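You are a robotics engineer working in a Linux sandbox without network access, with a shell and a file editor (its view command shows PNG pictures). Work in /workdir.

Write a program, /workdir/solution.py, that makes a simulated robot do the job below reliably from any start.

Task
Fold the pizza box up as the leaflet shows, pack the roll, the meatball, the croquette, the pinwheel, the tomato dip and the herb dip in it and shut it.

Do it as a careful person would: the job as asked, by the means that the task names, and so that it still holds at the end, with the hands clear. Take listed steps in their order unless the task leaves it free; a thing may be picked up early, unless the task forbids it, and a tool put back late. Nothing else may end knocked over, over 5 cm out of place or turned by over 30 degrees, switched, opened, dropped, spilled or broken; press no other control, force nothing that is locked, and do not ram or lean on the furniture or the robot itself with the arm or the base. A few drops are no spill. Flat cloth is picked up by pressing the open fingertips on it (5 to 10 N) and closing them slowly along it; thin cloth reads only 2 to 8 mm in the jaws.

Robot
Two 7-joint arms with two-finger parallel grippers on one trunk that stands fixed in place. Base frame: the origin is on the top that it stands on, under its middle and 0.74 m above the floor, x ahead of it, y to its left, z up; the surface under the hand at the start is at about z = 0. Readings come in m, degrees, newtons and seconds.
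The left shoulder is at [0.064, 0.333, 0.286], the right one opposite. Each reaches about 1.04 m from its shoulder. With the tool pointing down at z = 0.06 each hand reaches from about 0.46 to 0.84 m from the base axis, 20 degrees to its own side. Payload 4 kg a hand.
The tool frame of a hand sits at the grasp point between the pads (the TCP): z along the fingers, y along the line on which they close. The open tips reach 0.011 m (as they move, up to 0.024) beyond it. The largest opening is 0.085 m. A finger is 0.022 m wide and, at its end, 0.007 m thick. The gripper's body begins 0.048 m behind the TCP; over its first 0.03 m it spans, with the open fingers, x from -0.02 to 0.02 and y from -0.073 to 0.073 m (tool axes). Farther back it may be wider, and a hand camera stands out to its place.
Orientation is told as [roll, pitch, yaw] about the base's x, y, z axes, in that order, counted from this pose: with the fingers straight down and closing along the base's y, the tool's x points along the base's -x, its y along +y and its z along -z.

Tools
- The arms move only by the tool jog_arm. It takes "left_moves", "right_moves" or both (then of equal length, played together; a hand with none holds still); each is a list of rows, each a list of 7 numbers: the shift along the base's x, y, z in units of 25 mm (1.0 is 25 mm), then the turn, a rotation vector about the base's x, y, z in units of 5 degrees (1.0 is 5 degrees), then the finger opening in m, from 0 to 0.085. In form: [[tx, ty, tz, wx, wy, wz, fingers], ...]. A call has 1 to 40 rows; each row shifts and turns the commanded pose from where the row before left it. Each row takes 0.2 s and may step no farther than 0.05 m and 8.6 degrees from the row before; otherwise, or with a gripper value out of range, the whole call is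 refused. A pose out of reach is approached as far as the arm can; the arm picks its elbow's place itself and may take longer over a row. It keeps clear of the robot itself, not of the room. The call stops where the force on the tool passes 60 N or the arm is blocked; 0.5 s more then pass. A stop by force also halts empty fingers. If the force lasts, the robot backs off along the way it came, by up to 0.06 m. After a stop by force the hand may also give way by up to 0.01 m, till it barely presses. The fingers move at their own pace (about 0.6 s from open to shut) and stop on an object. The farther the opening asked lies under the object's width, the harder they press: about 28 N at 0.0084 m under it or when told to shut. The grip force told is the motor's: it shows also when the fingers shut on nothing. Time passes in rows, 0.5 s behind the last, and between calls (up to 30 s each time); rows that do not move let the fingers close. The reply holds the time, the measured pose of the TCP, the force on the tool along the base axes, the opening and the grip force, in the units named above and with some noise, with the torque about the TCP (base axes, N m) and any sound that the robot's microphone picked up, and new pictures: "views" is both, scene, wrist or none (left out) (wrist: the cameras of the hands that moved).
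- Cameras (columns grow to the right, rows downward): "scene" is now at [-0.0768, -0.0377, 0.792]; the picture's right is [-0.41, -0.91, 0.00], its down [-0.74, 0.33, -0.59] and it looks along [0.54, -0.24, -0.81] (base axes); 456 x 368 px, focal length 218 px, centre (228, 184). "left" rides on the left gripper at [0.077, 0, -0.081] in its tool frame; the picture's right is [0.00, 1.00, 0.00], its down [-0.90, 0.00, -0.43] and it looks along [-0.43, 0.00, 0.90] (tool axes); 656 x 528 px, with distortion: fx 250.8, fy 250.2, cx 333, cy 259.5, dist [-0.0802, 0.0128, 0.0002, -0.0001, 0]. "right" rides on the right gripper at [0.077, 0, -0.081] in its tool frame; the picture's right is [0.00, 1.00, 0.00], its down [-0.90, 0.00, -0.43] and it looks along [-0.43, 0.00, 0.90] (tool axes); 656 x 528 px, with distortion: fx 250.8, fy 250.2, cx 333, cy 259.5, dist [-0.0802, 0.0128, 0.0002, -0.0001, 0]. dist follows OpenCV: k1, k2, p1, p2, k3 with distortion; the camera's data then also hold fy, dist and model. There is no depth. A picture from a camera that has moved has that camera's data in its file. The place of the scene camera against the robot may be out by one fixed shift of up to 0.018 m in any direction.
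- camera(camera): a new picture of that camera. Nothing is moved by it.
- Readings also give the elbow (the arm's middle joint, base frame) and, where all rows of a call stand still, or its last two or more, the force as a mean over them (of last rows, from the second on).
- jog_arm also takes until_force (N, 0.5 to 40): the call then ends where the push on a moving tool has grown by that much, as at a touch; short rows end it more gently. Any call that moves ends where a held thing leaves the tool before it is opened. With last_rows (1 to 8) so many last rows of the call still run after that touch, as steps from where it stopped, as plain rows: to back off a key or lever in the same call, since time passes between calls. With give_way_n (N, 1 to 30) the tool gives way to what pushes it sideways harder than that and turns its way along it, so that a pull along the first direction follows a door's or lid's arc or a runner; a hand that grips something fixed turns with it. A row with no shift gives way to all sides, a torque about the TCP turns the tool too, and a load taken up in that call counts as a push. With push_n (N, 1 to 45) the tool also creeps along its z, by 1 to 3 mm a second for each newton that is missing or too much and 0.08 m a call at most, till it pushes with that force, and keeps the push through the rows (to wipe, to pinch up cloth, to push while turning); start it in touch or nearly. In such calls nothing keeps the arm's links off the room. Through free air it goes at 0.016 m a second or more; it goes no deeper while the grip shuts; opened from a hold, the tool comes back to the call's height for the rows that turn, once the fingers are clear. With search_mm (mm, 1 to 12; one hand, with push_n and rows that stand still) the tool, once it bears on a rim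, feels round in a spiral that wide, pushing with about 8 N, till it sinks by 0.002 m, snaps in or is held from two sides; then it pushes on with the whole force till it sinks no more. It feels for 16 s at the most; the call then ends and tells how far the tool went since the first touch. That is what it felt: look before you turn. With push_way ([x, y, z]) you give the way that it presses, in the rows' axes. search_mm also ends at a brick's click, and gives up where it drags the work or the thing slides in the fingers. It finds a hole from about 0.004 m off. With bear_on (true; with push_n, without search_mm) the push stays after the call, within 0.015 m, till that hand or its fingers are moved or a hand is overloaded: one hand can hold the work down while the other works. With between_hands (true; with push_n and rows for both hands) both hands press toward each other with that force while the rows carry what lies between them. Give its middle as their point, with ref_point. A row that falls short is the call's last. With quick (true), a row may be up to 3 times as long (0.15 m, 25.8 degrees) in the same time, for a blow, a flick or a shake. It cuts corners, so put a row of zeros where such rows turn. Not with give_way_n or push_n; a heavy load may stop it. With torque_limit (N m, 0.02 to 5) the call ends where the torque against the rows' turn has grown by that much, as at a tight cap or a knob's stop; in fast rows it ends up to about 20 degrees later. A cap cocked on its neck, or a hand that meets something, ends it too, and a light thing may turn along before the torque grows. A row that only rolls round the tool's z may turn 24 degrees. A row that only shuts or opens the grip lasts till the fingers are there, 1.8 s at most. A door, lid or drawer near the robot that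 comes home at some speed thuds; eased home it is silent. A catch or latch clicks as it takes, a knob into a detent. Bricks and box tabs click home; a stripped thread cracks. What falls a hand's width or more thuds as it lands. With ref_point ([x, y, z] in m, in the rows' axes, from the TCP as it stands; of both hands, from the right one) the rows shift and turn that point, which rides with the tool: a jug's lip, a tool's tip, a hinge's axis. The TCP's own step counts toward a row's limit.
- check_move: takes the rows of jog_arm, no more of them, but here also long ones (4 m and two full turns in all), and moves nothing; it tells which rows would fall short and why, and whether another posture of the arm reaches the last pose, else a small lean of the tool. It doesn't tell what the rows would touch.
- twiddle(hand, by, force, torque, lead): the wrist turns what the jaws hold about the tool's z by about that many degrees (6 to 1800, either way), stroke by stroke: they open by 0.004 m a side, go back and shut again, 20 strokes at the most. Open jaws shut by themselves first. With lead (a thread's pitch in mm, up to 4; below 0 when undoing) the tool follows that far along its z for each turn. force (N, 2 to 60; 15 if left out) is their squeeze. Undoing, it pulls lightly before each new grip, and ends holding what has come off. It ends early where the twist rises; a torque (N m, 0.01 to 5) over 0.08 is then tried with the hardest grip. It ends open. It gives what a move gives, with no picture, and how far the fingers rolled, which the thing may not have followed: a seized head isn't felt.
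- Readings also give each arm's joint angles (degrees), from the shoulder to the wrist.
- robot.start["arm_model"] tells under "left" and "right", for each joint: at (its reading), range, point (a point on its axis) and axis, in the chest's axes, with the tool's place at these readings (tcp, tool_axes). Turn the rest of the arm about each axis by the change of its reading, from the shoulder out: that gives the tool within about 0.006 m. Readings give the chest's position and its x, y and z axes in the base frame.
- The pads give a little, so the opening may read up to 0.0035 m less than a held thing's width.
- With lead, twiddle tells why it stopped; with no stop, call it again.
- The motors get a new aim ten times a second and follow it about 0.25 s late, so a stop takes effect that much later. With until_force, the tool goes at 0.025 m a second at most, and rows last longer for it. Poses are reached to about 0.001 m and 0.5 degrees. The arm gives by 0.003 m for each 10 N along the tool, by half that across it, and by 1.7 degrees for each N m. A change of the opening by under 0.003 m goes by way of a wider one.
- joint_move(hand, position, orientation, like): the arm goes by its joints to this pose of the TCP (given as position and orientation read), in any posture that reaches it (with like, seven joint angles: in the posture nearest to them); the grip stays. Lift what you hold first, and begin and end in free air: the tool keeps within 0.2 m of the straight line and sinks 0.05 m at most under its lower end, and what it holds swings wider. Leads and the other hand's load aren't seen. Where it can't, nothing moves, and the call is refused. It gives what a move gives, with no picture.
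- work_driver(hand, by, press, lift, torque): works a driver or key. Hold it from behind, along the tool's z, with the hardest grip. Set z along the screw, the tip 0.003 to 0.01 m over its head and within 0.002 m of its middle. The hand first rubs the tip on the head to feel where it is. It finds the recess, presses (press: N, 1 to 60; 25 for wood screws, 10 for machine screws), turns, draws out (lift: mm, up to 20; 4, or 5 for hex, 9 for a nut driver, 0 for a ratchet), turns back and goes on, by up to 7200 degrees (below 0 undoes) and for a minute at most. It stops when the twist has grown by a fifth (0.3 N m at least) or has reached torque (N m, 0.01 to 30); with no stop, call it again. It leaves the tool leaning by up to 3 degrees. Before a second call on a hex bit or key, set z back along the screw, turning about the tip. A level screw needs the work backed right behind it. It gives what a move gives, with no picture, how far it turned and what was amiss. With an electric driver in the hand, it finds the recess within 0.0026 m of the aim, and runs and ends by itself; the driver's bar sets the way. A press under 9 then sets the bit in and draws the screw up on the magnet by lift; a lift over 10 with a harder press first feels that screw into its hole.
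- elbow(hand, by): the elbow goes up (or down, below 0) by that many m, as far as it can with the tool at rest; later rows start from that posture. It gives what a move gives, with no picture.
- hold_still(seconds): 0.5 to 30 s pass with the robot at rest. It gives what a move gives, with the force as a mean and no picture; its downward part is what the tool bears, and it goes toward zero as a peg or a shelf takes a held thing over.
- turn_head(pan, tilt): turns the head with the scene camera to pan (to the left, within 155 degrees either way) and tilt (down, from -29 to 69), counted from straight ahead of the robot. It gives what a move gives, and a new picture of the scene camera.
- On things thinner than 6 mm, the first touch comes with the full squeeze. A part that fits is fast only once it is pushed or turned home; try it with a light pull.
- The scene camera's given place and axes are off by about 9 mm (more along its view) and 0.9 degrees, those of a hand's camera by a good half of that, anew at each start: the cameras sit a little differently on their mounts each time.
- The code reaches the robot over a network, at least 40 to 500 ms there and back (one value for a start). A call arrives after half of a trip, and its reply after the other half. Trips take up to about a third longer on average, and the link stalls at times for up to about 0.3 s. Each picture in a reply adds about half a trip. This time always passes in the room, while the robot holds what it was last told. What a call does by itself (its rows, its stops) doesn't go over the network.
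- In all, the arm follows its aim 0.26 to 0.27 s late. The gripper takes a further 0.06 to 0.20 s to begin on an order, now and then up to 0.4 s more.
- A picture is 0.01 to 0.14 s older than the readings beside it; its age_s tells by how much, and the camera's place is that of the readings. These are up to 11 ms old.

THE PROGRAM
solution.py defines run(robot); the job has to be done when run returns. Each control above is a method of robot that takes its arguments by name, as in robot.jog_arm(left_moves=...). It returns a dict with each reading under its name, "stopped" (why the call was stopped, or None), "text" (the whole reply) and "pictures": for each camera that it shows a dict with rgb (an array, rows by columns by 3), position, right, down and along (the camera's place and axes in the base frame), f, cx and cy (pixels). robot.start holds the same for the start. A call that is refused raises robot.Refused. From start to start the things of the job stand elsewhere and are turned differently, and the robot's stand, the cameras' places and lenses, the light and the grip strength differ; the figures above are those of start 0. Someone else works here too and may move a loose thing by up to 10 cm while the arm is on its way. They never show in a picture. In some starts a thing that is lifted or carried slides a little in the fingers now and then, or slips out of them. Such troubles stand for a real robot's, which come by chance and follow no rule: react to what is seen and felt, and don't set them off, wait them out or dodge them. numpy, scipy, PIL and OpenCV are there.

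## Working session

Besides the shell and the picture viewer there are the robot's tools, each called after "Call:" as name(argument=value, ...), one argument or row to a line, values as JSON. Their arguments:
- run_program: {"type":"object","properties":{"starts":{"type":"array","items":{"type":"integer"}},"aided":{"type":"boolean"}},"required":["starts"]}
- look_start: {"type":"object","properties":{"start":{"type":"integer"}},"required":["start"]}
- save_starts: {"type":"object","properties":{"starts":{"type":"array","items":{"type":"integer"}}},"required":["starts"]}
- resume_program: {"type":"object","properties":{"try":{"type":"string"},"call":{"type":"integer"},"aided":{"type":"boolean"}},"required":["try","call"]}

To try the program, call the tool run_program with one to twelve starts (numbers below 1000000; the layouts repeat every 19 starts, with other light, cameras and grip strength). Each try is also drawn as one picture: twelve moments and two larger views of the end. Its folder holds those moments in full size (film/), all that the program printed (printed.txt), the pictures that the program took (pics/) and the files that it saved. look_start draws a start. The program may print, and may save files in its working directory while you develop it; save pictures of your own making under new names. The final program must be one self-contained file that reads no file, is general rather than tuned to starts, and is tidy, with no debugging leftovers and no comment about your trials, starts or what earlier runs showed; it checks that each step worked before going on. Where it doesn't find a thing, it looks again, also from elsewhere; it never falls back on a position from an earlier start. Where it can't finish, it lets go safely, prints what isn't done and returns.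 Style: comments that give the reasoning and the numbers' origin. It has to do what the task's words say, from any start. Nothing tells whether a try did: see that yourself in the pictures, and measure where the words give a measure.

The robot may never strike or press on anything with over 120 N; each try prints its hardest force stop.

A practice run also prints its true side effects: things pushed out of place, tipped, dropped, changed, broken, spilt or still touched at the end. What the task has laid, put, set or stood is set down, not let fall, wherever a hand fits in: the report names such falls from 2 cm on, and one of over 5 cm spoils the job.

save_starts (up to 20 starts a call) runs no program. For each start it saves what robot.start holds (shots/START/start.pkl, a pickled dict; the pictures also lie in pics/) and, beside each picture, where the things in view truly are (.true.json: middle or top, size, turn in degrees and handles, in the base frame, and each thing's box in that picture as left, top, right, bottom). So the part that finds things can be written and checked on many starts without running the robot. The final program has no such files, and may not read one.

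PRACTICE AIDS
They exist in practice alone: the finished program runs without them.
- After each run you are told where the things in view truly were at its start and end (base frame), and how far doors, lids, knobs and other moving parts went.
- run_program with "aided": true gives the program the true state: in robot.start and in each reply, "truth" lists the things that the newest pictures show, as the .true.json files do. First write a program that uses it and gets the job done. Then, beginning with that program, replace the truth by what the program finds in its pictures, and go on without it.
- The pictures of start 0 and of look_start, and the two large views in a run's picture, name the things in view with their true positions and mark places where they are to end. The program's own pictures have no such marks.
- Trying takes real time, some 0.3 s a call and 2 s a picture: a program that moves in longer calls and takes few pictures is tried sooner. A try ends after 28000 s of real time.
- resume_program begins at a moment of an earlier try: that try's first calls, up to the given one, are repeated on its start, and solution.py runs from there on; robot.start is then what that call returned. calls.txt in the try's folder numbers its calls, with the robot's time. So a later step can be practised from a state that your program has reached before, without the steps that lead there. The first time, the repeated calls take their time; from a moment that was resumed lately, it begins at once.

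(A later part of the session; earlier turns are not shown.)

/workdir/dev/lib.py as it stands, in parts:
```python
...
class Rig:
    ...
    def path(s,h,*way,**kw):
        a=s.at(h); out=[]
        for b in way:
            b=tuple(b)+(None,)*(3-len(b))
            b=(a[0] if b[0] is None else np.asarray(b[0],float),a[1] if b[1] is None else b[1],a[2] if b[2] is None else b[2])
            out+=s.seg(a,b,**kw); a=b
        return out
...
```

View /workdir/m_079.png

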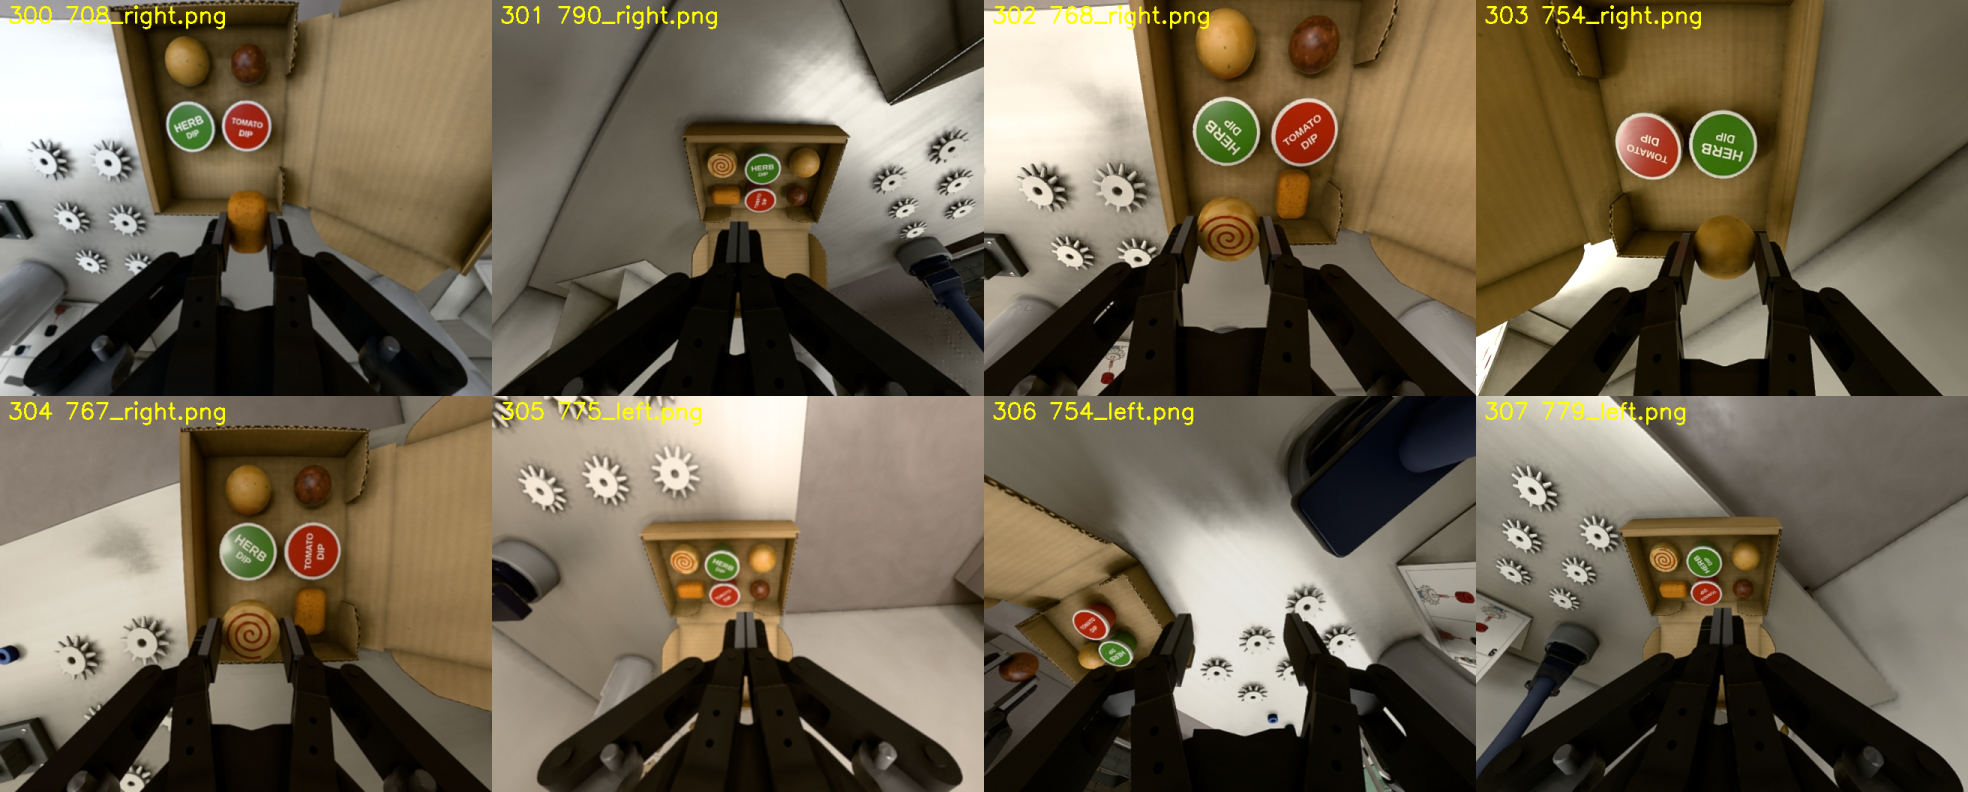

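```bash
cd /workdir && cat > mont.py <<'EOF'
import sys, glob, os, json
import numpy as np, cv2
run = sys.argv[1]
tiles = []
for d in sorted(glob.glob(f"runs/{run}_start*")):
    pics = sorted((p for p in glob.glob(d + "/pics/*.png") if "scene" not in p), key=lambda p: int(os.path.basename(p).split("_")[0]))
    chosen = None
    for p in pics[-24:-2]:
        if json.load(open(p[:-4] + ".json"))["position"][2] < 0.19: continue
        hsv = cv2.cvtColor(cv2.imread(p)[120:320, 230:430], cv2.COLOR_BGR2HSV)
        g = ((hsv[..., 0] > 30) & (hsv[..., 0] < 80) & (hsv[..., 1] > 90) & (hsv[..., 2] > 30)).sum()
        r = (((hsv[..., 0] < 7) | (hsv[..., 0] > 172)) & (hsv[..., 1] > 170) & (hsv[..., 2] > 40)).sum()
        if g > 300 and r > 250: chosen = p
    a = cv2.imread(chosen)[90:350, 170:490] if chosen else np.zeros((260, 320, 3), np.uint8)
    a = cv2.resize(a, None, fx=1.4, fy=1.4)
    cv2.putText(a, d[-3:] + " " + os.path.basename(chosen or ""), (10, 25), 0, .8, (0, 255, 255), 2)
    tiles.append(a)
while len(tiles) % 4: tiles.append(np.zeros_like(tiles[0]))
cv2.imwrite(f"m_{run}.png", np.vstack([np.hstack(tiles[i:i + 4]) for i in range(0, len(tiles), 4)]))
EOF
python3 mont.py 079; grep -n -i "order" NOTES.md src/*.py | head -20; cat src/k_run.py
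```

```text
src/d_sight.py:146:    seam = ndimage.gaussian_filter1d(shade[y + 3:y + 14].mean(0), 1.2, order=2)[x - 4:x + 5]
src/d_sight.py:273:            score = score + cv2.filter2D(brown, -1, shape.astype(np.float32), borderType=cv2.BORDER_CONSTANT)
src/f_room.py:25:    return ndimage.map_coordinates(field, np.moveaxis(index, -1, 0).reshape(field.ndim, -1), order=1,
src/g_steps.py:268:    """In the leaflet's order; within a group the order is free."""
src/j_job.py:301:            order = np.argsort(norm(points - self.things[name].origin) / 60 - np.minimum(room, 45))
src/j_job.py:302:            parkings = self.parkings(name, points[order[room[order] > max(present * handy, 22)]], last)
def run(robot):
    job = Job(robot)
    try:
        job.work()
    except (Failed, robot.Refused) as failure:
        print("Giving up:", failure)
        print("Not done:", "; ".join(job.undone()))
    try:
        job.let_go()
    except (Failed, robot.Refused) as failure:
        print("The hands could not be drawn back:", failure)
```

View /workdir/m_079.png

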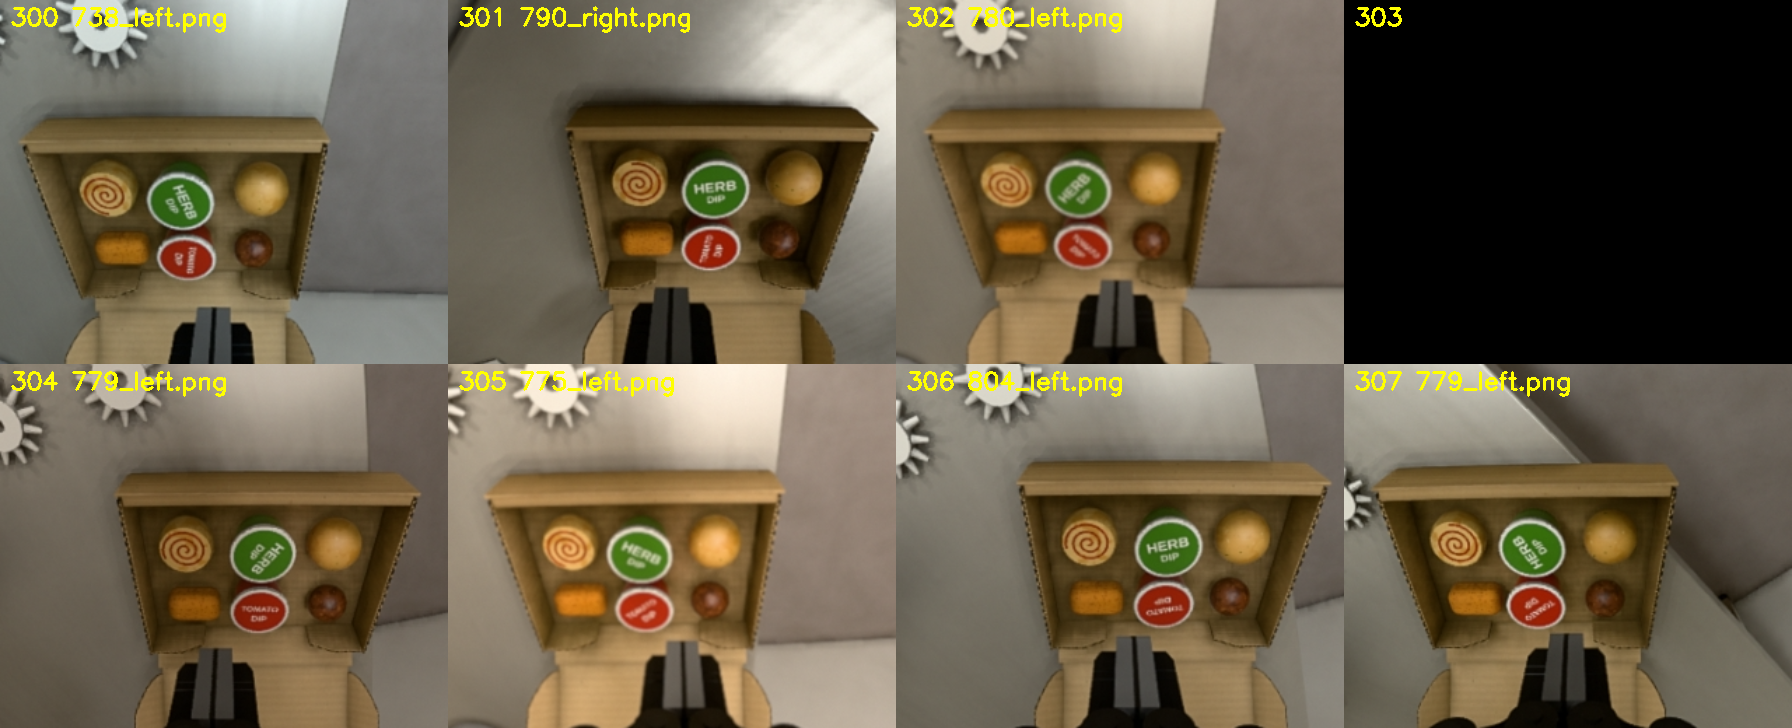

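View /workdir/runs/079_start303/pics/822_right.png

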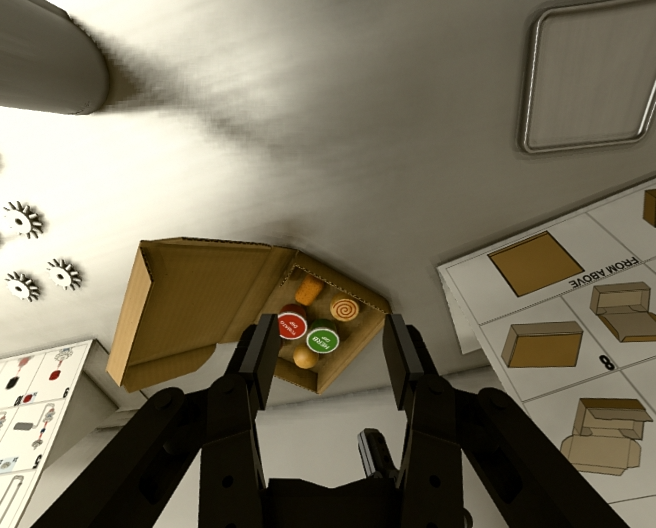

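Call:
run_program(
  starts=[308,309,310,311,312,313,314,315],
)

```text
start 308: the program ran to its end; ended at 1876 s after 912 calls; force stops 0; side effects: none; picture: runs/080_start308/film.png
truly, at the start (base frame, m): pizza box middle [0.223, 0.418, 0.002], turned 75.0 degrees; roll middle [0.144, 0.697, 0.019], turned 161.0 degrees; pizza box inside top [0.221, 0.419, 0.003], turned 75.0 degrees; meatball middle [0.126, 0.627, 0.019], turned 161.0 degrees; croquette middle [0.221, 0.677, 0.017], turned 161.0 degrees; pinwheel middle [0.204, 0.607, 0.014], turned 161.0 degrees; tomato dip middle [0.025, 0.167, 0.015], turned 136.0 degrees; herb dip middle [0.288, 0.133, 0.015], turned 169.0 degrees; pin wheel middle [0.28, -0.01, 0.006], turned 145.0 degrees; pizza box right lid wing middle [0.067, 0.571, 0.002], turned to 0.0 degrees (shut 90.0, open 0.0); baking tray middle [0.174, 0.652, 0.006], turned -104.0 degrees; pin wheel middle [0.28, -0.1, 0.006], turned 134.0 degrees; pizza box right back ear middle [0.161, 0.556, 0.002], turned to 0.0 degrees (shut 90.0, open 0.0); pin wheel middle [0.19, -0.01, 0.006], turned 123.0 degrees; pin wheel middle [0.19, -0.1, 0.006], turned 112.0 degrees; dough docker leaflet middle [0.499, -0.26, 0.133], turned -90.0 degrees
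truly, at the end (base frame, m): pizza box inside top [0.45, 0.199, 0.003], turned 28.0 degrees; pizza box wall top middle [0.485, 0.132, 0.042], turned to 82.0 degrees (shut 90.0, open 0.0); pizza box lid middle [0.449, 0.201, 0.038], turned to 92.2 degrees (shut 90.0, open 0.0); pizza box inner wall middle [0.483, 0.135, 0.023], turned to 96.9 degrees (shut 90.0, open 0.0); pizza box front wall middle [0.487, 0.129, 0.022], turned to 89.3 degrees (shut 90.0, open 0.0); pizza box lid flap middle [0.481, 0.14, 0.019], turned to 95.9 degrees (shut 90.0, open 0.0); pizza box left lid wing middle [0.368, 0.157, 0.023], turned to 87.1 degrees (shut 90.0, open 0.0); pizza box right lid wing middle [0.532, 0.243, 0.023], turned to 87.2 degrees (shut 90.0, open 0.0); pizza box left side middle [0.365, 0.152, 0.022], turned to 89.3 degrees (shut 90.0, open 0.0); pizza box right side middle [0.537, 0.242, 0.022], turned to 89.5 degrees (shut 90.0, open 0.0); pizza box back wall middle [0.416, 0.265, 0.022], turned to 90.6 degrees (shut 90.0, open 0.0); pin wheel middle [0.28, -0.01, 0.006], turned 145.0 degrees; pin wheel middle [0.19, -0.01, 0.006], turned 123.0 degrees; pin wheel middle [0.1, -0.01, 0.006], turned 101.0 degrees; pin wheel middle [0.28, -0.1, 0.006], turned 134.0 degrees; pin wheel middle [0.19, -0.1, 0.006], turned 112.0 degrees
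truly, parts that move: pizza box right lid wing turns from 90 (shut) to 0 (open) degrees: 0 at the start, 0 to 90 on the way, 87.2 at the end; pizza box right back ear turns from 90 (shut) to 0 (open) degrees: 0 at the start, -76.6 to 169.6 on the way, 90 at the end; pizza box lid turns from 90 (shut) to 0 (open) degrees: 0 at the start, -0.2 to 92.2 on the way, 92.2 at the end; pizza box wall top turns from 90 (shut) to 0 (open) degrees: -0 at the start, -0 to 98.6 on the way, 82 at the end; pizza box front wall turns from 90 (shut) to 0 (open) degrees: -0 at the start, -0.1 to 90.7 on the way, 89.3 at the end; pizza box inner wall turns from 90 (shut) to 0 (open) degrees: 0 at the start, -1.4 to 108.4 on the way, 96.9 at the end; pizza box right front ear turns from 90 (shut) to 0 (open) degrees: 0 at the start, -76.6 to 171.3 on the way, 89.5 at the end; pizza box right side turns from 90 (shut) to 0 (open) degrees: 0 at the start, 0 to 160.2 on the way, 89.5 at the end
Trying again: the tomato dip is not between the fingers

start 309: the program ran to its end; ended at 1678 s after 830 calls; force stops 0; side effects: none; picture: runs/080_start309/film.png
truly, at the start (base frame, m): pizza box middle [0.297, -0.373, 0.002], turned 78.0 degrees; roll middle [0.331, -0.676, 0.019], turned -38.0 degrees; pizza box inside top [0.295, -0.373, 0.003], turned 78.0 degrees; meatball middle [0.37, -0.615, 0.019], turned -38.0 degrees; croquette middle [0.264, -0.632, 0.017], turned -38.0 degrees; pinwheel middle [0.303, -0.571, 0.014], turned -38.0 degrees; tomato dip middle [0.349, -0.169, 0.015], turned 135.0 degrees; herb dip middle [0.191, -0.171, 0.015], turned -123.0 degrees; pizza box leaflet middle [-0.003, -0.683, 0.133], turned 80.0 degrees; pin wheel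 middle [0.3, 0.11, 0.006], turned -79.0 degrees; baking tray middle [0.317, -0.623, 0.006], turned 57.0 degrees; pizza box right side middle [0.32, -0.259, 0.002], turned to 0.0 degrees (shut 90.0, open 0.0); pin wheel middle [0.21, 0.11, 0.006], turned -57.0 degrees; pizza box right front ear middle [0.417, -0.279, 0.002], turned to 0.0 degrees (shut 90.0, open 0.0); pizza box right back ear middle [0.226, -0.24, 0.002], turned to 0.0 degrees (shut 90.0, open 0.0); pin wheel middle [0.3, 0.2, 0.006], turned -90.0 degrees
truly, at the end (base frame, m): pizza box inside top [0.339, -0.04, 0.003], turned 171.0 degrees; pizza box wall top middle [0.351, 0.035, 0.042], turned to 84.9 degrees (shut 90.0, open 0.0); pizza box lid middle [0.339, -0.043, 0.038], turned to 92.2 degrees (shut 90.0, open 0.0); pizza box inner wall middle [0.351, 0.031, 0.023], turned to 94.0 degrees (shut 90.0, open 0.0); pizza box front wall middle [0.352, 0.038, 0.022], turned to 89.3 degrees (shut 90.0, open 0.0); pizza box lid flap middle [0.35, 0.025, 0.019], turned to 98.2 degrees (shut 90.0, open 0.0); pizza box right lid wing middle [0.248, -0.026, 0.023], turned to 87.2 degrees (shut 90.0, open 0.0); pizza box left lid wing middle [0.431, -0.056, 0.023], turned to 87.2 degrees (shut 90.0, open 0.0); pizza box right side middle [0.244, -0.022, 0.022], turned to 89.7 degrees (shut 90.0, open 0.0); pizza box left side middle [0.435, -0.054, 0.022], turned to 89.9 degrees (shut 90.0, open 0.0); pizza box back wall middle [0.327, -0.113, 0.022], turned to 90.5 degrees (shut 90.0, open 0.0); pin wheel middle [0.3, 0.11, 0.006], turned -79.0 degrees; pin wheel middle [0.21, 0.11, 0.006], turned -57.0 degrees; pin wheel middle [0.3, 0.2, 0.006], turned -90.0 degrees; pin wheel middle [0.21, 0.2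, 0.006], turned -68.0 degrees; pin wheel middle [0.12, 0.11, 0.006], turned -35.0 degrees
truly, parts that move: pizza box right side turns from 90 (shut) to 0 (open) degrees: 0 at the start, -0.1 to 160 on the way, 89.7 at the end; pizza box right front ear turns from 90 (shut) to 0 (open) degrees: 0 at the start, -76.2 to 172 on the way, 89.5 at the end; pizza box right back ear turns from 90 (shut) to 0 (open) degrees: 0 at the start, -76.1 to 170.2 on the way, 89.9 at the end; pizza box front wall turns from 90 (shut) to 0 (open) degrees: -0 at the start, -0.1 to 90.8 on the way, 89.3 at the end; pizza box wall top turns from 90 (shut) to 0 (open) degrees: -0 at the start, -0 to 98.8 on the way, 84.9 at the end; pizza box inner wall turns from 90 (shut) to 0 (open) degrees: -0 at the start, -1.4 to 109.7 on the way, 94 at the end; pizza box left side turns from 90 (shut) to 0 (open) degrees: 0 at the start, 0 to 160.4 on the way, 89.9 at the end; pizza box left front ear turns from 90 (shut) to 0 (open) degrees: 0 at the start, -77.5 to 172 on the way, 89.5 at the end
Trying again: the herb dip is not between the fingers

start 310: the program ran to its end; ended at 1724 s after 867 calls; force stops 0; side effects: none; picture: runs/080_start310/film.png
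truly, at the start (base frame, m): pizza box middle [0.219, -0.276, 0.002], turned 76.0 degrees; roll middle [0.165, -0.533, 0.019], turned 124.0 degrees; pizza box inside top [0.218, -0.276, 0.003], turned 76.0 degrees; meatball middle [0.11, -0.579, 0.019], turned 124.0 degrees; croquette middle [0.216, -0.595, 0.017], turned 124.0 degrees; pinwheel middle [0.16, -0.64, 0.014], turned 124.0 degrees; tomato dip middle [0.365, -0.117, 0.015], turned 67.0 degrees; herb dip middle [0.15, -0.023, 0.015], turned -91.0 degrees; pizza box leaflet middle [-0.08, -0.638, 0.133], turned 96.0 degrees; baking tray middle [0.163, -0.587, 0.006], turned -141.0 degrees; pizza box right front ear middle [0.343, -0.188, 0.002], turned to 0.0 degrees (shut 90.0, open 0.0); pin wheel middle [0.3, 0.11, 0.006], turned -79.0 degrees
truly, at the end (base frame, m): pizza box lid flap middle [0.35, 0.046, 0.058], turned to 84.7 degrees (shut 90.0, open 0.0); pizza box lid middle [0.344, -0.028, 0.057], turned to 82.0 degrees (shut 90.0, open 0.0); pizza box wall top middle [0.35, 0.055, 0.041], turned to 95.1 degrees (shut 90.0, open 0.0); pizza box front wall middle [0.35, 0.059, 0.022], turned to 89.3 degrees (shut 90.0, open 0.0); pizza box right lid wing middle [0.252, -0.016, 0.043], turned to 87.2 degrees (shut 90.0, open 0.0); pizza box left lid wing middle [0.437, -0.029, 0.043], turned to 87.0 degrees (shut 90.0, open 0.0); pizza box right side middle [0.249, -0.011, 0.022], turned to 90.0 degrees (shut 90.0, open 0.0); pizza box left side middle [0.441, -0.025, 0.022], turned to 89.7 degrees (shut 90.0, open 0.0); pizza box back wall middle [0.339, -0.096, 0.022], turned to 85.4 degrees (shut 90.0, open 0.0); pin wheel middle [0.3, 0.11, 0.006], turned -79.0 degrees; pin wheel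 middle [0.21, 0.11, 0.006], turned -57.0 degrees; pin wheel middle [0.3, 0.2, 0.006], turned -90.0 degrees; pin wheel middle [0.21, 0.2, 0.006], turned -68.0 degrees; pin wheel middle [0.12, 0.11, 0.006], turned -35.0 degrees; wheel spacer middle [0.325, 0.29, 0.005], turned -90.0 degrees; pin wheel middle [0.12, 0.2, 0.006], turned -46.0 degrees
truly, parts that move: pizza box right front ear turns from 90 (shut) to 0 (open) degrees: 0 at the start, -76.2 to 170.4 on the way, 89.5 at the end; pizza box left front ear turns from 90 (shut) to 0 (open) degrees: 0 at the start, -75.2 to 172 on the way, 89.5 at the end; pizza box inner wall turns from 90 (shut) to 0 (open) degrees: 0 at the start, -1.4 to 108 on the way, 83.9 at the end; pizza box wall top turns from 90 (shut) to 0 (open) degrees: -0 at the start, -0 to 98.8 on the way, 95.1 at the end; pizza box front wall turns from 90 (shut) to 0 (open) degrees: -0 at the start, -0.1 to 90.8 on the way, 89.3 at the end; pizza box left side turns from 90 (shut) to 0 (open) degrees: 0 at the start, 0 to 159.8 on the way, 89.7 at the end; pizza box right side turns from 90 (shut) to 0 (open) degrees: 0 at the start, 0 to 159.9 on the way, 90 at the end; pizza box right back ear turns from 90 (shut) to 0 (open) degrees: 0 at the start, -76.1 to 171.5 on the way, 90.7 at the end
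Trying again: the fingers came down on something
Trying again: the lid is blocked
Trying again: the lid is blocked
Trying again: the lid is blocked
Giving up: the lid is blocked
Not done: press the lid shut

start 311: the program ran to its end; ended at 1760 s after 806 calls; force stops 0; side effects: none; picture: runs/080_start311/film.png
truly, at the start (base frame, m): pizza box middle [0.232, 0.353, 0.002], turned -94.0 degrees; roll middle [0.184, 0.697, 0.019], turned 27.0 degrees; pizza box inside top [0.234, 0.353, 0.003], turned -94.0 degrees; meatball middle [0.146, 0.758, 0.019], turned 27.0 degrees; croquette middle [0.116, 0.655, 0.017], turned 27.0 degrees; pinwheel middle [0.078, 0.716, 0.014], turned 27.0 degrees; tomato dip middle [0.112, 0.14, 0.015], turned -15.0 degrees; herb dip middle [0.254, 0.128, 0.015], turned 18.0 degrees; pin wheel middle [0.28, -0.01, 0.006], turned 145.0 degrees; baking tray middle [0.131, 0.706, 0.006], turned 122.0 degrees; pin wheel middle [0.28, -0.1, 0.006], turned 134.0 degrees; pizza box right lid wing middle [0.414, 0.232, 0.002], turned to 0.0 degrees (shut 90.0, open 0.0); pizza box right back ear middle [0.319, 0.23, 0.002], turned to 0.0 degrees (shut 90.0, open 0.0); pin wheel middle [0.19, -0.01, 0.006], turned 123.0 degrees; pin wheel middle [0.19, -0.1, 0.006], turned 112.0 degrees; pizza box right side middle [0.223, 0.236, 0.002], turned to 0.0 degrees (shut 90.0, open 0.0)
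truly, at the end (base frame, m): pizza box inside top [0.442, 0.154, 0.003], turned 44.0 degrees; pizza box wall top middle [0.494, 0.099, 0.042], turned to 82.8 degrees (shut 90.0, open 0.0); pizza box lid middle [0.44, 0.156, 0.038], turned to 92.2 degrees (shut 90.0, open 0.0); pizza box inner wall middle [0.492, 0.102, 0.023], turned to 96.1 degrees (shut 90.0, open 0.0); pizza box front wall middle [0.496, 0.097, 0.022], turned to 89.3 degrees (shut 90.0, open 0.0); pizza box lid flap middle [0.487, 0.106, 0.019], turned to 98.0 degrees (shut 90.0, open 0.0); pin wheel middle [0.28, -0.01, 0.006], turned 145.0 degrees; pizza box left lid wing middle [0.374, 0.09, 0.023], turned to 87.2 degrees (shut 90.0, open 0.0); pizza box right lid wing middle [0.508, 0.218, 0.023], turned to 87.1 degrees (shut 90.0, open 0.0); pizza box left side middle [0.373, 0.085, 0.022], turned to 89.3 degrees (shut 90.0, open 0.0); pizza box right side middle [0.513, 0.219, 0.022], turned to 89.3 degrees (shut 90.0, open 0.0); pin wheel middle [0.19, -0.01, 0.006], turned 123.0 degrees; pizza box back wall middle [0.39, 0.208, 0.022], turned to 90.6 degrees (shut 90.0, open 0.0); pizza box left back ear middle [0.339, 0.154, 0.022], turned to 90.0 degrees (shut 90.0, open 0.0); pin wheel middle [0.28, -0.1, 0.006], turned 134.0 degrees; pin wheel middle [0.19, -0.1, 0.006], turned 112.0 degrees
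truly, parts that move: pizza box right lid wing turns from 90 (shut) to 0 (open) degrees: 0 at the start, 0 to 88.5 on the way, 87.1 at the end; pizza box right back ear turns from 90 (shut) to 0 (open) degrees: 0 at the start, -75.2 to 171.2 on the way, 90.7 at the end; pizza box right side turns from 90 (shut) to 0 (open) degrees: 0 at the start, 0 to 159.7 on the way, 89.3 at the end; pizza box back wall turns from 90 (shut) to 0 (open) degrees: -0 at the start, -0.5 to 90.7 on the way, 90.6 at the end; pizza box left back ear turns from 90 (shut) to 0 (open) degrees: 0 at the start, -75.4 to 171.6 on the way, 90 at the end; pizza box lid turns from 90 (shut) to 0 (open) degrees: 0 at the start, -0.1 to 92.2 on the way, 92.2 at the end; pizza box left lid wing turns from 90 (shut) to 0 (open) degrees: 0 at the start, 0 to 99 on the way, 87.2 at the end; pizza box left side turns from 90 (shut) to 0 (open) degrees: 0 at the start, -0.1 to 159.8 on the way, 89.3 at the end

start 312: the program ran to its end; ended at 1852 s after 830 calls; force stops 0; side effects: none; picture: runs/080_start312/film.png
truly, at the start (base frame, m): pizza box middle [0.193, 0.066, 0.002], turned 74.0 degrees; roll middle [0.234, -0.247, 0.019], turned -4.0 degrees; pizza box inside top [0.191, 0.066, 0.003], turned 74.0 degrees; meatball middle [0.232, -0.175, 0.019], turned -4.0 degrees; croquette middle [0.154, -0.248, 0.017], turned -4.0 degrees; pinwheel middle [0.152, -0.176, 0.014], turned -4.0 degrees; tomato dip middle [0.186, 0.311, 0.015], turned 104.0 degrees; herb dip middle [0.231, 0.407, 0.015], turned 86.0 degrees; pizza box right front ear middle [0.319, 0.152, 0.002], turned to 0.0 degrees (shut 90.0, open 0.0); pizza box inner wall middle [0.331, 0.027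, 0.002], turned to -0.0 degrees (shut 90.0, open 0.0); pizza box right side middle [0.224, 0.178, 0.002], turned to 0.0 degrees (shut 90.0, open 0.0); pizza box wall top middle [0.309, 0.034, 0.002], turned to -0.0 degrees (shut 90.0, open 0.0); pizza box front wall middle [0.286, 0.04, 0.002], turned to -0.0 degrees (shut 90.0, open 0.0); pizza box left front ear middle [0.256, -0.073, 0.002], turned to 0.0 degrees (shut 90.0, open 0.0); baking tray middle [0.193, -0.212, 0.006], turned 91.0 degrees; pizza box right back ear middle [0.132, 0.204, 0.002], turned to 0.0 degrees (shut 90.0, open 0.0)
truly, at the end (base frame, m): pizza box middle [0.255, 0.043, 0.002], turned 3.0 degrees; pizza box inside top [0.255, 0.045, 0.003], turned 3.0 degrees; pizza box wall top middle [0.259, -0.03, 0.041], turned to 92.9 degrees (shut 90.0, open 0.0); pizza box lid middle [0.255, 0.048, 0.038], turned to 92.2 degrees (shut 90.0, open 0.0); pizza box inner wall middle [0.259, -0.027, 0.022], turned to 86.1 degrees (shut 90.0, open 0.0); pizza box front wall middle [0.259, -0.034, 0.022], turned to 89.3 degrees (shut 90.0, open 0.0); pizza box lid flap middle [0.258, -0.02, 0.019], turned to 99.0 degrees (shut 90.0, open 0.0); pizza box left lid wing middle [0.162, 0.041, 0.023], turned to 87.2 degrees (shut 90.0, open 0.0); pizza box right lid wing middle [0.348, 0.05, 0.023], turned to 87.2 degrees (shut 90.0, open 0.0); pizza box left side middle [0.159, 0.038, 0.022], turned to 89.9 degrees (shut 90.0, open 0.0); pizza box right side middle [0.352, 0.048, 0.022], turned to 89.4 degrees (shut 90.0, open 0.0); pizza box back wall middle [0.251, 0.119, 0.022], turned to 90.6 degrees (shut 90.0, open 0.0); pizza box right back ear middle [0.325, 0.119, 0.022], turned to 91.4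 degrees (shut 90.0, open 0.0); baking tray middle [0.193, -0.212, 0.006], turned 91.0 degrees
truly, parts that move: pizza box right front ear turns from 90 (shut) to 0 (open) degrees: 0 at the start, -74.6 to 172 on the way, 89.5 at the end; pizza box inner wall turns from 90 (shut) to 0 (open) degrees: -0 at the start, -1.4 to 110.1 on the way, 86.1 at the end; pizza box right side turns from 90 (shut) to 0 (open) degrees: 0 at the start, 0 to 159.6 on the way, 89.4 at the end; pizza box wall top turns from 90 (shut) to 0 (open) degrees: -0 at the start, -0 to 99 on the way, 92.9 at the end; pizza box front wall turns from 90 (shut) to 0 (open) degrees: -0 at the start, -0.1 to 91 on the way, 89.3 at the end; pizza box left front ear turns from 90 (shut) to 0 (open) degrees: 0 at the start, -77.9 to 171.1 on the way, 89.5 at the end; pizza box right back ear turns from 90 (shut) to 0 (open) degrees: 0 at the start, -74.5 to 172 on the way, 91.4 at the end; pizza box left side turns from 90 (shut) to 0 (open) degrees: 0 at the start, 0 to 160.6 on the way, 89.9 at the end
Trying again: a move was stopped: stopped in row 26 (right hand): the held thing left the tool; the commanded pose is now the measured one

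start 313: the program ran to its end; ended at 338 s after 88 calls; force stops 0; side effects: pb tray was pushed out of place; picture: runs/080_start313/film.png
truly, at the start (base frame, m): pizza box middle [0.255, -0.318, 0.002], turned 62.0 degrees; roll middle [0.244, -0.571, 0.019], turned 54.0 degrees; pizza box inside top [0.254, -0.318, 0.003], turned 62.0 degrees; meatball middle [0.182, -0.534, 0.019], turned 54.0 degrees; croquette middle [0.204, -0.64, 0.017], turned 54.0 degrees; pinwheel middle [0.142, -0.603, 0.014], turned 54.0 degrees; tomato dip middle [0.289, -0.106, 0.015], turned -108.0 degrees; herb dip middle [0.277, -0.027, 0.015], turned -110.0 degrees; pizza box leaflet middle [-0.071, -0.641, 0.133], turned 98.0 degrees; pin wheel middle [0.3, 0.11, 0.006], turned -79.0 degrees; pin wheel middle [0.21, 0.11, 0.006], turned -57.0 degrees; pin wheel middle [0.3, 0.2, 0.006], turned -90.0 degrees; pizza box right side middle [0.311, -0.216, 0.002], turned to 0.0 degrees (shut 90.0, open 0.0); pizza box right back ear middle [0.226, -0.17, 0.002], turned to 0.0 degrees (shut 90.0, open 0.0); pizza box right front ear middle [0.397, -0.262, 0.002], turned to 0.0 degrees (shut 90.0, open 0.0); baking tray middle [0.193, -0.587, 0.006], turned 149.0 degrees
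truly, at the end (base frame, m): pizza box middle [0.185, -0.553, 0.002], turned 29.0 degrees; roll middle [0.125, -0.762, 0.019], turned 51.0 degrees; pizza box inside top [0.184, -0.551, 0.003], turned 29.0 degrees; meatball middle [0.066, -0.721, 0.019], turned 54.0 degrees; croquette middle [0.08, -0.828, 0.017], turned 51.0 degrees; pinwheel middle [0.021, -0.787, 0.014], turned 50.0 degrees; tomato dip middle [0.38, 0.15, 0.015], turned -79.0 degrees; herb dip middle [0.37, -0.75, 0.015], turned 150.0 degrees; pizza box inner wall middle [0.254, -0.678, 0.002], turned to -0.0 degrees (shut 90.0, open 0.0); pizza box wall top middle [0.243, -0.658, 0.002], turned to -0.0 degrees (shut 90.0, open 0.0); pizza box right front ear middle [0.334, -0.583, 0.002], turned to 0.0 degrees (shut 90.0, open 0.0); pizza box front wall middle [0.231, -0.638, 0.002], turned to 0.0 degrees (shut 90.0, open 0.0); pizza box left front ear middle [0.13, -0.695, 0.002], turned to 0.1 degrees (shut 90.0, open 0.0); pizza box right side middle [0.288, -0.497, 0.002], turned to -0.0 degrees (shut 90.0, open 0.0); baking tray middle [0.073, -0.776, 0.006], turned 145.0 degrees; pizza box left side middle [0.083, -0.609, 0.002], turned to 0.0 degrees (shut 90.0, open 0.0)
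truly, parts that move: pizza box right side turns from 90 (shut) to 0 (open) degrees: 0 at the start, 0 to 0 on the way, -0 at the end; pizza box right back ear turns from 90 (shut) to 0 (open) degrees: 0 at the start, 0 to 0 on the way, 0 at the end; pizza box right front ear turns from 90 (shut) to 0 (open) degrees: 0 at the start, 0 to 0 on the way, 0 at the end; pizza box wall top turns from 90 (shut) to 0 (open) degrees: -0 at the start, -0 to -0 on the way, -0 at the end; pizza box front wall turns from 90 (shut) to 0 (open) degrees: -0 at the start, -0 to -0 on the way, 0 at the end; pizza box inner wall turns from 90 (shut) to 0 (open) degrees: 0 at the start, 0 to 0 on the way, -0 at the end; pizza box left front ear turns from 90 (shut) to 0 (open) degrees: 0 at the start, 0 to 0.1 on the way, 0.1 at the end; pizza box left side turns from 90 (shut) to 0 (open) degrees: 0 at the start, 0 to 0 on the way, 0 at the end
Trying again: the box is not where it was
Trying again: no hand can move the box
Trying again: no hand can move the box
Giving up: no hand can move the box
Not done: fold up the left side; fold up the right side; fold in the left front ear; fold in the left back ear; fold in the right front ear; fold in the right back ear; straighten the left side; straighten the right side; raise the front wall; roll the front wall over and lock it; start the crease of the left wing; start the crease of the right wing; start the crease of the flap; raise the back wall; fold the flap; fold in the wings; pack the tomato dip; pack the herb dip; pack the roll; pack the meatball; pack the croquette; pack the pinwheel; tuck in the wings; press the lid shut

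start 314: the program ran to its end; ended at 1713 s after 892 calls; force stops 0; side effects: none; picture: runs/080_start314/film.png
truly, at the start (base frame, m): pizza box middle [0.219, -0.289, 0.002], turned 84.0 degrees; roll middle [0.189, -0.584, 0.019], turned -90.0 degrees; pizza box inside top [0.218, -0.288, 0.003], turned 84.0 degrees; meatball middle [0.26, -0.577, 0.019], turned -90.0 degrees; croquette middle [0.181, -0.504, 0.017], turned -90.0 degrees; pinwheel middle [0.253, -0.498, 0.014], turned -90.0 degrees; tomato dip middle [0.302, -0.101, 0.015], turned -126.0 degrees; herb dip middle [0.119, -0.096, 0.015], turned 20.0 degrees; pizza box right front ear middle [0.329, -0.183, 0.002], turned to 0.0 degrees (shut 90.0, open 0.0); pin wheel middle [0.25, 0.11, 0.006], turned -79.0 degrees; pizza box leaflet middle [-0.044, -0.639, 0.133], turned 102.0 degrees; pizza box right side middle [0.232, -0.173, 0.002], turned to 0.0 degrees (shut 90.0, open 0.0); baking tray middle [0.221, -0.541, 0.006], turned 5.0 degrees; pin wheel middle [0.16, 0.11, 0.006], turned -57.0 degrees; pin wheel middle [0.25, 0.2, 0.006], turned -90.0 degrees; pizza box right back ear middle [0.136, -0.163, 0.002], turned to 0.0 degrees (shut 90.0, open 0.0)
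truly, at the end (base frame, m): pizza box inside top [0.308, -0.015, 0.003], turned -173.0 degrees; pizza box wall top middle [0.299, 0.06, 0.042], turned to 90.2 degrees (shut 90.0, open 0.0); pizza box lid middle [0.308, -0.018, 0.038], turned to 92.2 degrees (shut 90.0, open 0.0); pizza box inner wall middle [0.299, 0.056, 0.022], turned to 88.8 degrees (shut 90.0, open 0.0); pizza box front wall middle [0.298, 0.063, 0.022], turned to 89.2 degrees (shut 90.0, open 0.0); pizza box lid flap middle [0.3, 0.05, 0.019], turned to 97.1 degrees (shut 90.0, open 0.0); pizza box right lid wing middle [0.216, -0.027, 0.023], turned to 87.2 degrees (shut 90.0, open 0.0); pizza box left lid wing middle [0.4, -0.005, 0.023], turned to 87.1 degrees (shut 90.0, open 0.0); pizza box right side middle [0.212, -0.025, 0.022], turned to 89.3 degrees (shut 90.0, open 0.0); pizza box left side middle [0.404, -0.001, 0.022], turned to 89.3 degrees (shut 90.0, open 0.0); pizza box back wall middle [0.317, -0.089, 0.022], turned to 90.5 degrees (shut 90.0, open 0.0); pin wheel middle [0.25, 0.11, 0.006], turned -79.0 degrees; pin wheel middle [0.16, 0.11, 0.006], turned -57.0 degrees; pin wheel middle [0.25, 0.2, 0.006], turned -90.0 degrees; pin wheel middle [0.16, 0.2, 0.006], turned -68.0 degrees; pin wheel middle [0.07, 0.11, 0.006], turned -35.0 degrees
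truly, parts that move: pizza box right front ear turns from 90 (shut) to 0 (open) degrees: 0 at the start, -76.5 to 171.2 on the way, 89.5 at the end; pizza box right side turns from 90 (shut) to 0 (open) degrees: 0 at the start, -0.1 to 160.1 on the way, 89.3 at the end; pizza box right back ear turns from 90 (shut) to 0 (open) degrees: 0 at the start, -76.4 to 170 on the way, 89.5 at the end; pizza box left front ear turns from 90 (shut) to 0 (open) degrees: 0 at the start, -78.4 to 172 on the way, 89.5 at the end; pizza box wall top turns from 90 (shut) to 0 (open) degrees: -0 at the start, -0 to 98.7 on the way, 90.2 at the end; pizza box inner wall turns from 90 (shut) to 0 (open) degrees: 0 at the start, -1.5 to 108.6 on the way, 88.8 at the end; pizza box front wall turns from 90 (shut) to 0 (open) degrees: -0 at the start, -0.1 to 90.9 on the way, 89.2 at the end; pizza box left side turns from 90 (shut) to 0 (open) degrees: 0 at the start, 0 to 160.6 on the way, 89.3 at the end
Trying again: a wing came down on the wall
Trying again: the box is not where it was
Trying again: the hand met nothing to press on

start 315: the program ran to its end; ended at 1498 s after 785 calls; force stops 0; side effects: none; picture: runs/080_start315/film.png
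truly, at the start (base frame, m): pizza box middle [0.195, -0.081, 0.002], turned -107.0 degrees; roll middle [0.205, 0.095, 0.019], turned -23.0 degrees; pizza box inside top [0.197, -0.082, 0.003], turned -107.0 degrees; meatball middle [0.227, 0.164, 0.019], turned -23.0 degrees; croquette middle [0.129, 0.119, 0.017], turned -23.0 degrees; pinwheel middle [0.151, 0.188, 0.014], turned -23.0 degrees; tomato dip middle [0.204, -0.409, 0.015], turned 6.0 degrees; herb dip middle [0.278, -0.312, 0.015], turned -162.0 degrees; pizza box leaflet middle [0.494, 0.236, 0.133], turned -99.0 degrees; pizza box left lid wing middle [0.409, -0.034, 0.002], turned to 0.0 degrees (shut 90.0, open 0.0); pizza box left back ear middle [0.321, 0.002, 0.002], turned to 0.0 degrees (shut 90.0, open 0.0); pizza box lid middle [0.375, -0.136, 0.002], turned to 0.0 degrees (shut 90.0, open 0.0); pizza box right lid wing middle [0.347, -0.239, 0.002], turned to 0.0 degrees (shut 90.0, open 0.0); pizza box lid flap middle [0.459, -0.161, 0.002], turned to 0.0 degrees (shut 90.0, open 0.0); pin wheel middle [0.28, -0.51, 0.006], turned 145.0 degrees; pizza box left side middle [0.229, 0.03, 0.002], turned to 0.0 degrees (shut 90.0, open 0.0)
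truly, at the end (base frame, m): pizza box inside top [0.406, -0.133, 0.003], turned 151.0 degrees; pizza box wall top middle [0.442, -0.067, 0.042], turned to 83.0 degrees (shut 90.0, open 0.0); pizza box lid middle [0.404, -0.135, 0.038], turned to 92.2 degrees (shut 90.0, open 0.0); pizza box inner wall middle [0.44, -0.07, 0.023], turned to 95.9 degrees (shut 90.0, open 0.0); pizza box front wall middle [0.444, -0.064, 0.022], turned to 89.3 degrees (shut 90.0, open 0.0); pizza box lid flap middle [0.438, -0.075, 0.019], turned to 96.6 degrees (shut 90.0, open 0.0); pizza box right lid wing middle [0.324, -0.089, 0.023], turned to 87.2 degrees (shut 90.0, open 0.0); pizza box left lid wing middle [0.487, -0.178, 0.023], turned to 87.1 degrees (shut 90.0, open 0.0); pizza box right side middle [0.322, -0.084, 0.022], turned to 89.7 degrees (shut 90.0, open 0.0); pizza box left side middle [0.491, -0.178, 0.022], turned to 89.3 degrees (shut 90.0, open 0.0); pizza box back wall middle [0.37, -0.198, 0.022], turned to 90.5 degrees (shut 90.0, open 0.0); pizza box leaflet middle [0.498, 0.245, 0.133], turned -98.0 degrees; baking tray middle [0.178, 0.142, 0.006], turned 72.0 degrees; pin wheel middle [0.28, -0.51, 0.006], turned 145.0 degrees; pin wheel middle [0.28, -0.6, 0.006], turned 134.0 degrees
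truly, parts that move: pizza box left lid wing turns from 90 (shut) to 0 (open) degrees: 0 at the start, 0 to 90.5 on the way, 87.1 at the end; pizza box left back ear turns from 90 (shut) to 0 (open) degrees: 0 at the start, -77.2 to 169.9 on the way, 90 at the end; pizza box lid turns from 90 (shut) to 0 (open) degrees: 0 at the start, -0.2 to 92.2 on the way, 92.2 at the end; pizza box right lid wing turns from 90 (shut) to 0 (open) degrees: 0 at the start, 0 to 98.2 on the way, 87.2 at the end; pizza box lid flap turns from 90 (shut) to 0 (open) degrees: 0 at the start, 0 to 172 on the way, 96.6 at the end; pizza box left side turns from 90 (shut) to 0 (open) degrees: 0 at the start, 0 to 160.4 on the way, 89.3 at the end; pizza box back wall turns from 90 (shut) to 0 (open) degrees: -0 at the start, -0.2 to 90.6 on the way, 90.5 at the end; pizza box right back ear turns from 90 (shut) to 0 (open) degrees: 0 at the start, -75.4 to 169.6 on the way, 90.1 at the end
```

View /workdir/runs/080_start313/film.png

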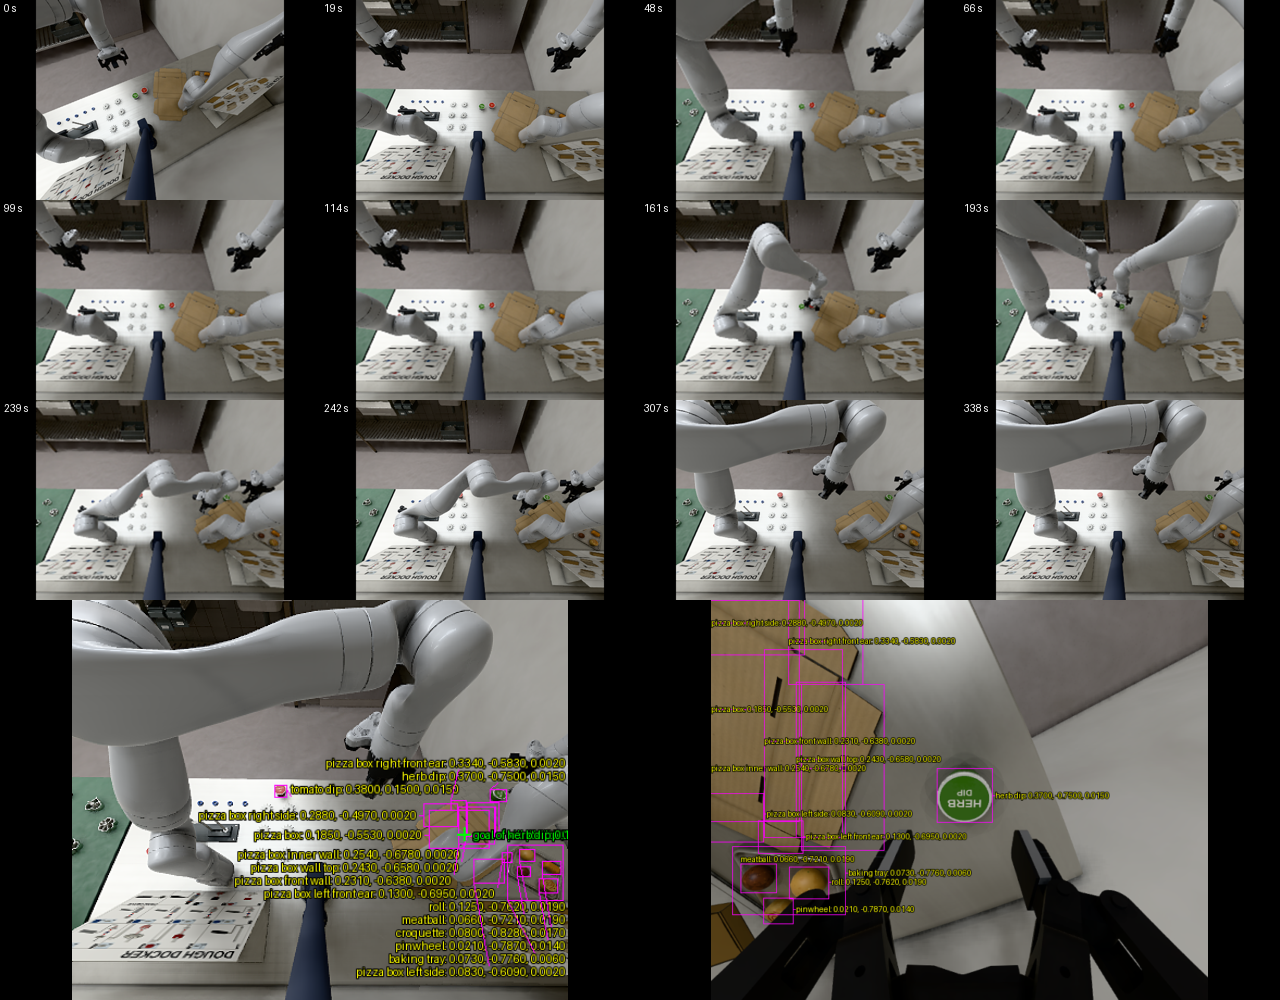

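```bash
cd /workdir && cut -c1-220 runs/080_start313/calls.txt; ls runs/080_start313/pics | grep png | tr '\n' ' '
```

```text
1 3.5 s jog_arm
2 6.8 s joint_move
3 17.4 s joint_move
4 18.9 s turn_head
5 19.2 s camera
6 26.5 s joint_move
7 26.7 s camera
8 30.7 s joint_move
9 30.9 s camera
10 35.9 s joint_move
11 36.1 s camera
12 47.8 s joint_move
13 48.0 s camera
14 58.9 s joint_move
15 59.1 s camera
16 66.5 s joint_move
17 66.7 s camera
18 70.7 s joint_move
19 70.9 s camera
20 75.9 s joint_move
21 76.1 s camera
22 87.8 s joint_move
23 88.0 s camera
24 99.0 s joint_move
25 99.1 s camera
26 104.7 s joint_move
27 104.8 s camera
28 113.8 s joint_move
29 114.0 s camera
30 121.2 s joint_move
31 152.5 s jog_arm
32 156.5 s joint_move
33 156.7 s camera
34 158.8 s jog_arm
35 161.1 s jog_arm
36 162.8 s jog_arm
37 172.2 s jog_arm
38 174.9 s jog_arm
39 175.8 s jog_arm
40 177.4 s jog_arm
41 179.9 s jog_arm
42 181.4 s jog_arm
43 183.7 s jog_arm
44 189.3 s jog_arm
45 193.3 s joint_move
46 193.5 s camera
47 195.8 s jog_arm
48 198.1 s jog_arm
49 200.1 s jog_arm
50 209.2 s jog_arm
51 214.5 s jog_arm
52 215.4 s jog_arm
53 216.6 s jog_arm
54 217.8 s jog_arm
55 219.3 s jog_arm
56 221.4 s jog_arm
57 224.0 s joint_move
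58 225.8 s jog_arm
59 239.1 s joint_move
60 239.3 s camera
61 239.6 s camera
62 239.9 s camera
63 241.3 s camera
64 241.6 s camera
65 241.9 s camera
66 273.5 s jog_arm
67 275.9 s joint_move
68 277.2 s jog_arm
69 279.3 s joint_move
70 279.5 s camera
71 280.7 s joint_move
72 280.9 s camera
73 283.0 s jog_arm
74 285.4 s jog_arm
75 286.9 s jog_arm
76 295.9 s jog_arm
77 297.6 s jog_arm
78 298.6 s jog_arm
79 299.5 s jog_arm
80 302.4 s jog_arm
81 303.9 s jog_arm
82 306.2 s jog_arm
83 306.6 s camera
84 306.9 s camera
85 307.3 s camera
86 337.5 s camera
87 337.9 s camera
88 338.1 s camera
000_left.png 000_right.png 000_scene.png 006_scene.png 007_left.png 010_left.png 012_left.png 015_left.png 018_left.png 021_right.png 024_right.png 026_right.png 029_right.png 032_right.png 035_scene.png 038_right.png 041_right.png 047_left.png 064_right.png 081_left.png 082_right.png 083_scene.png 084_left.png 085_right.png 086_scene.png 092_right.png 094_right.png 106_left.png 107_right.png 108_scene.png 109_left.png 111_right.png 112_scene.png 
```

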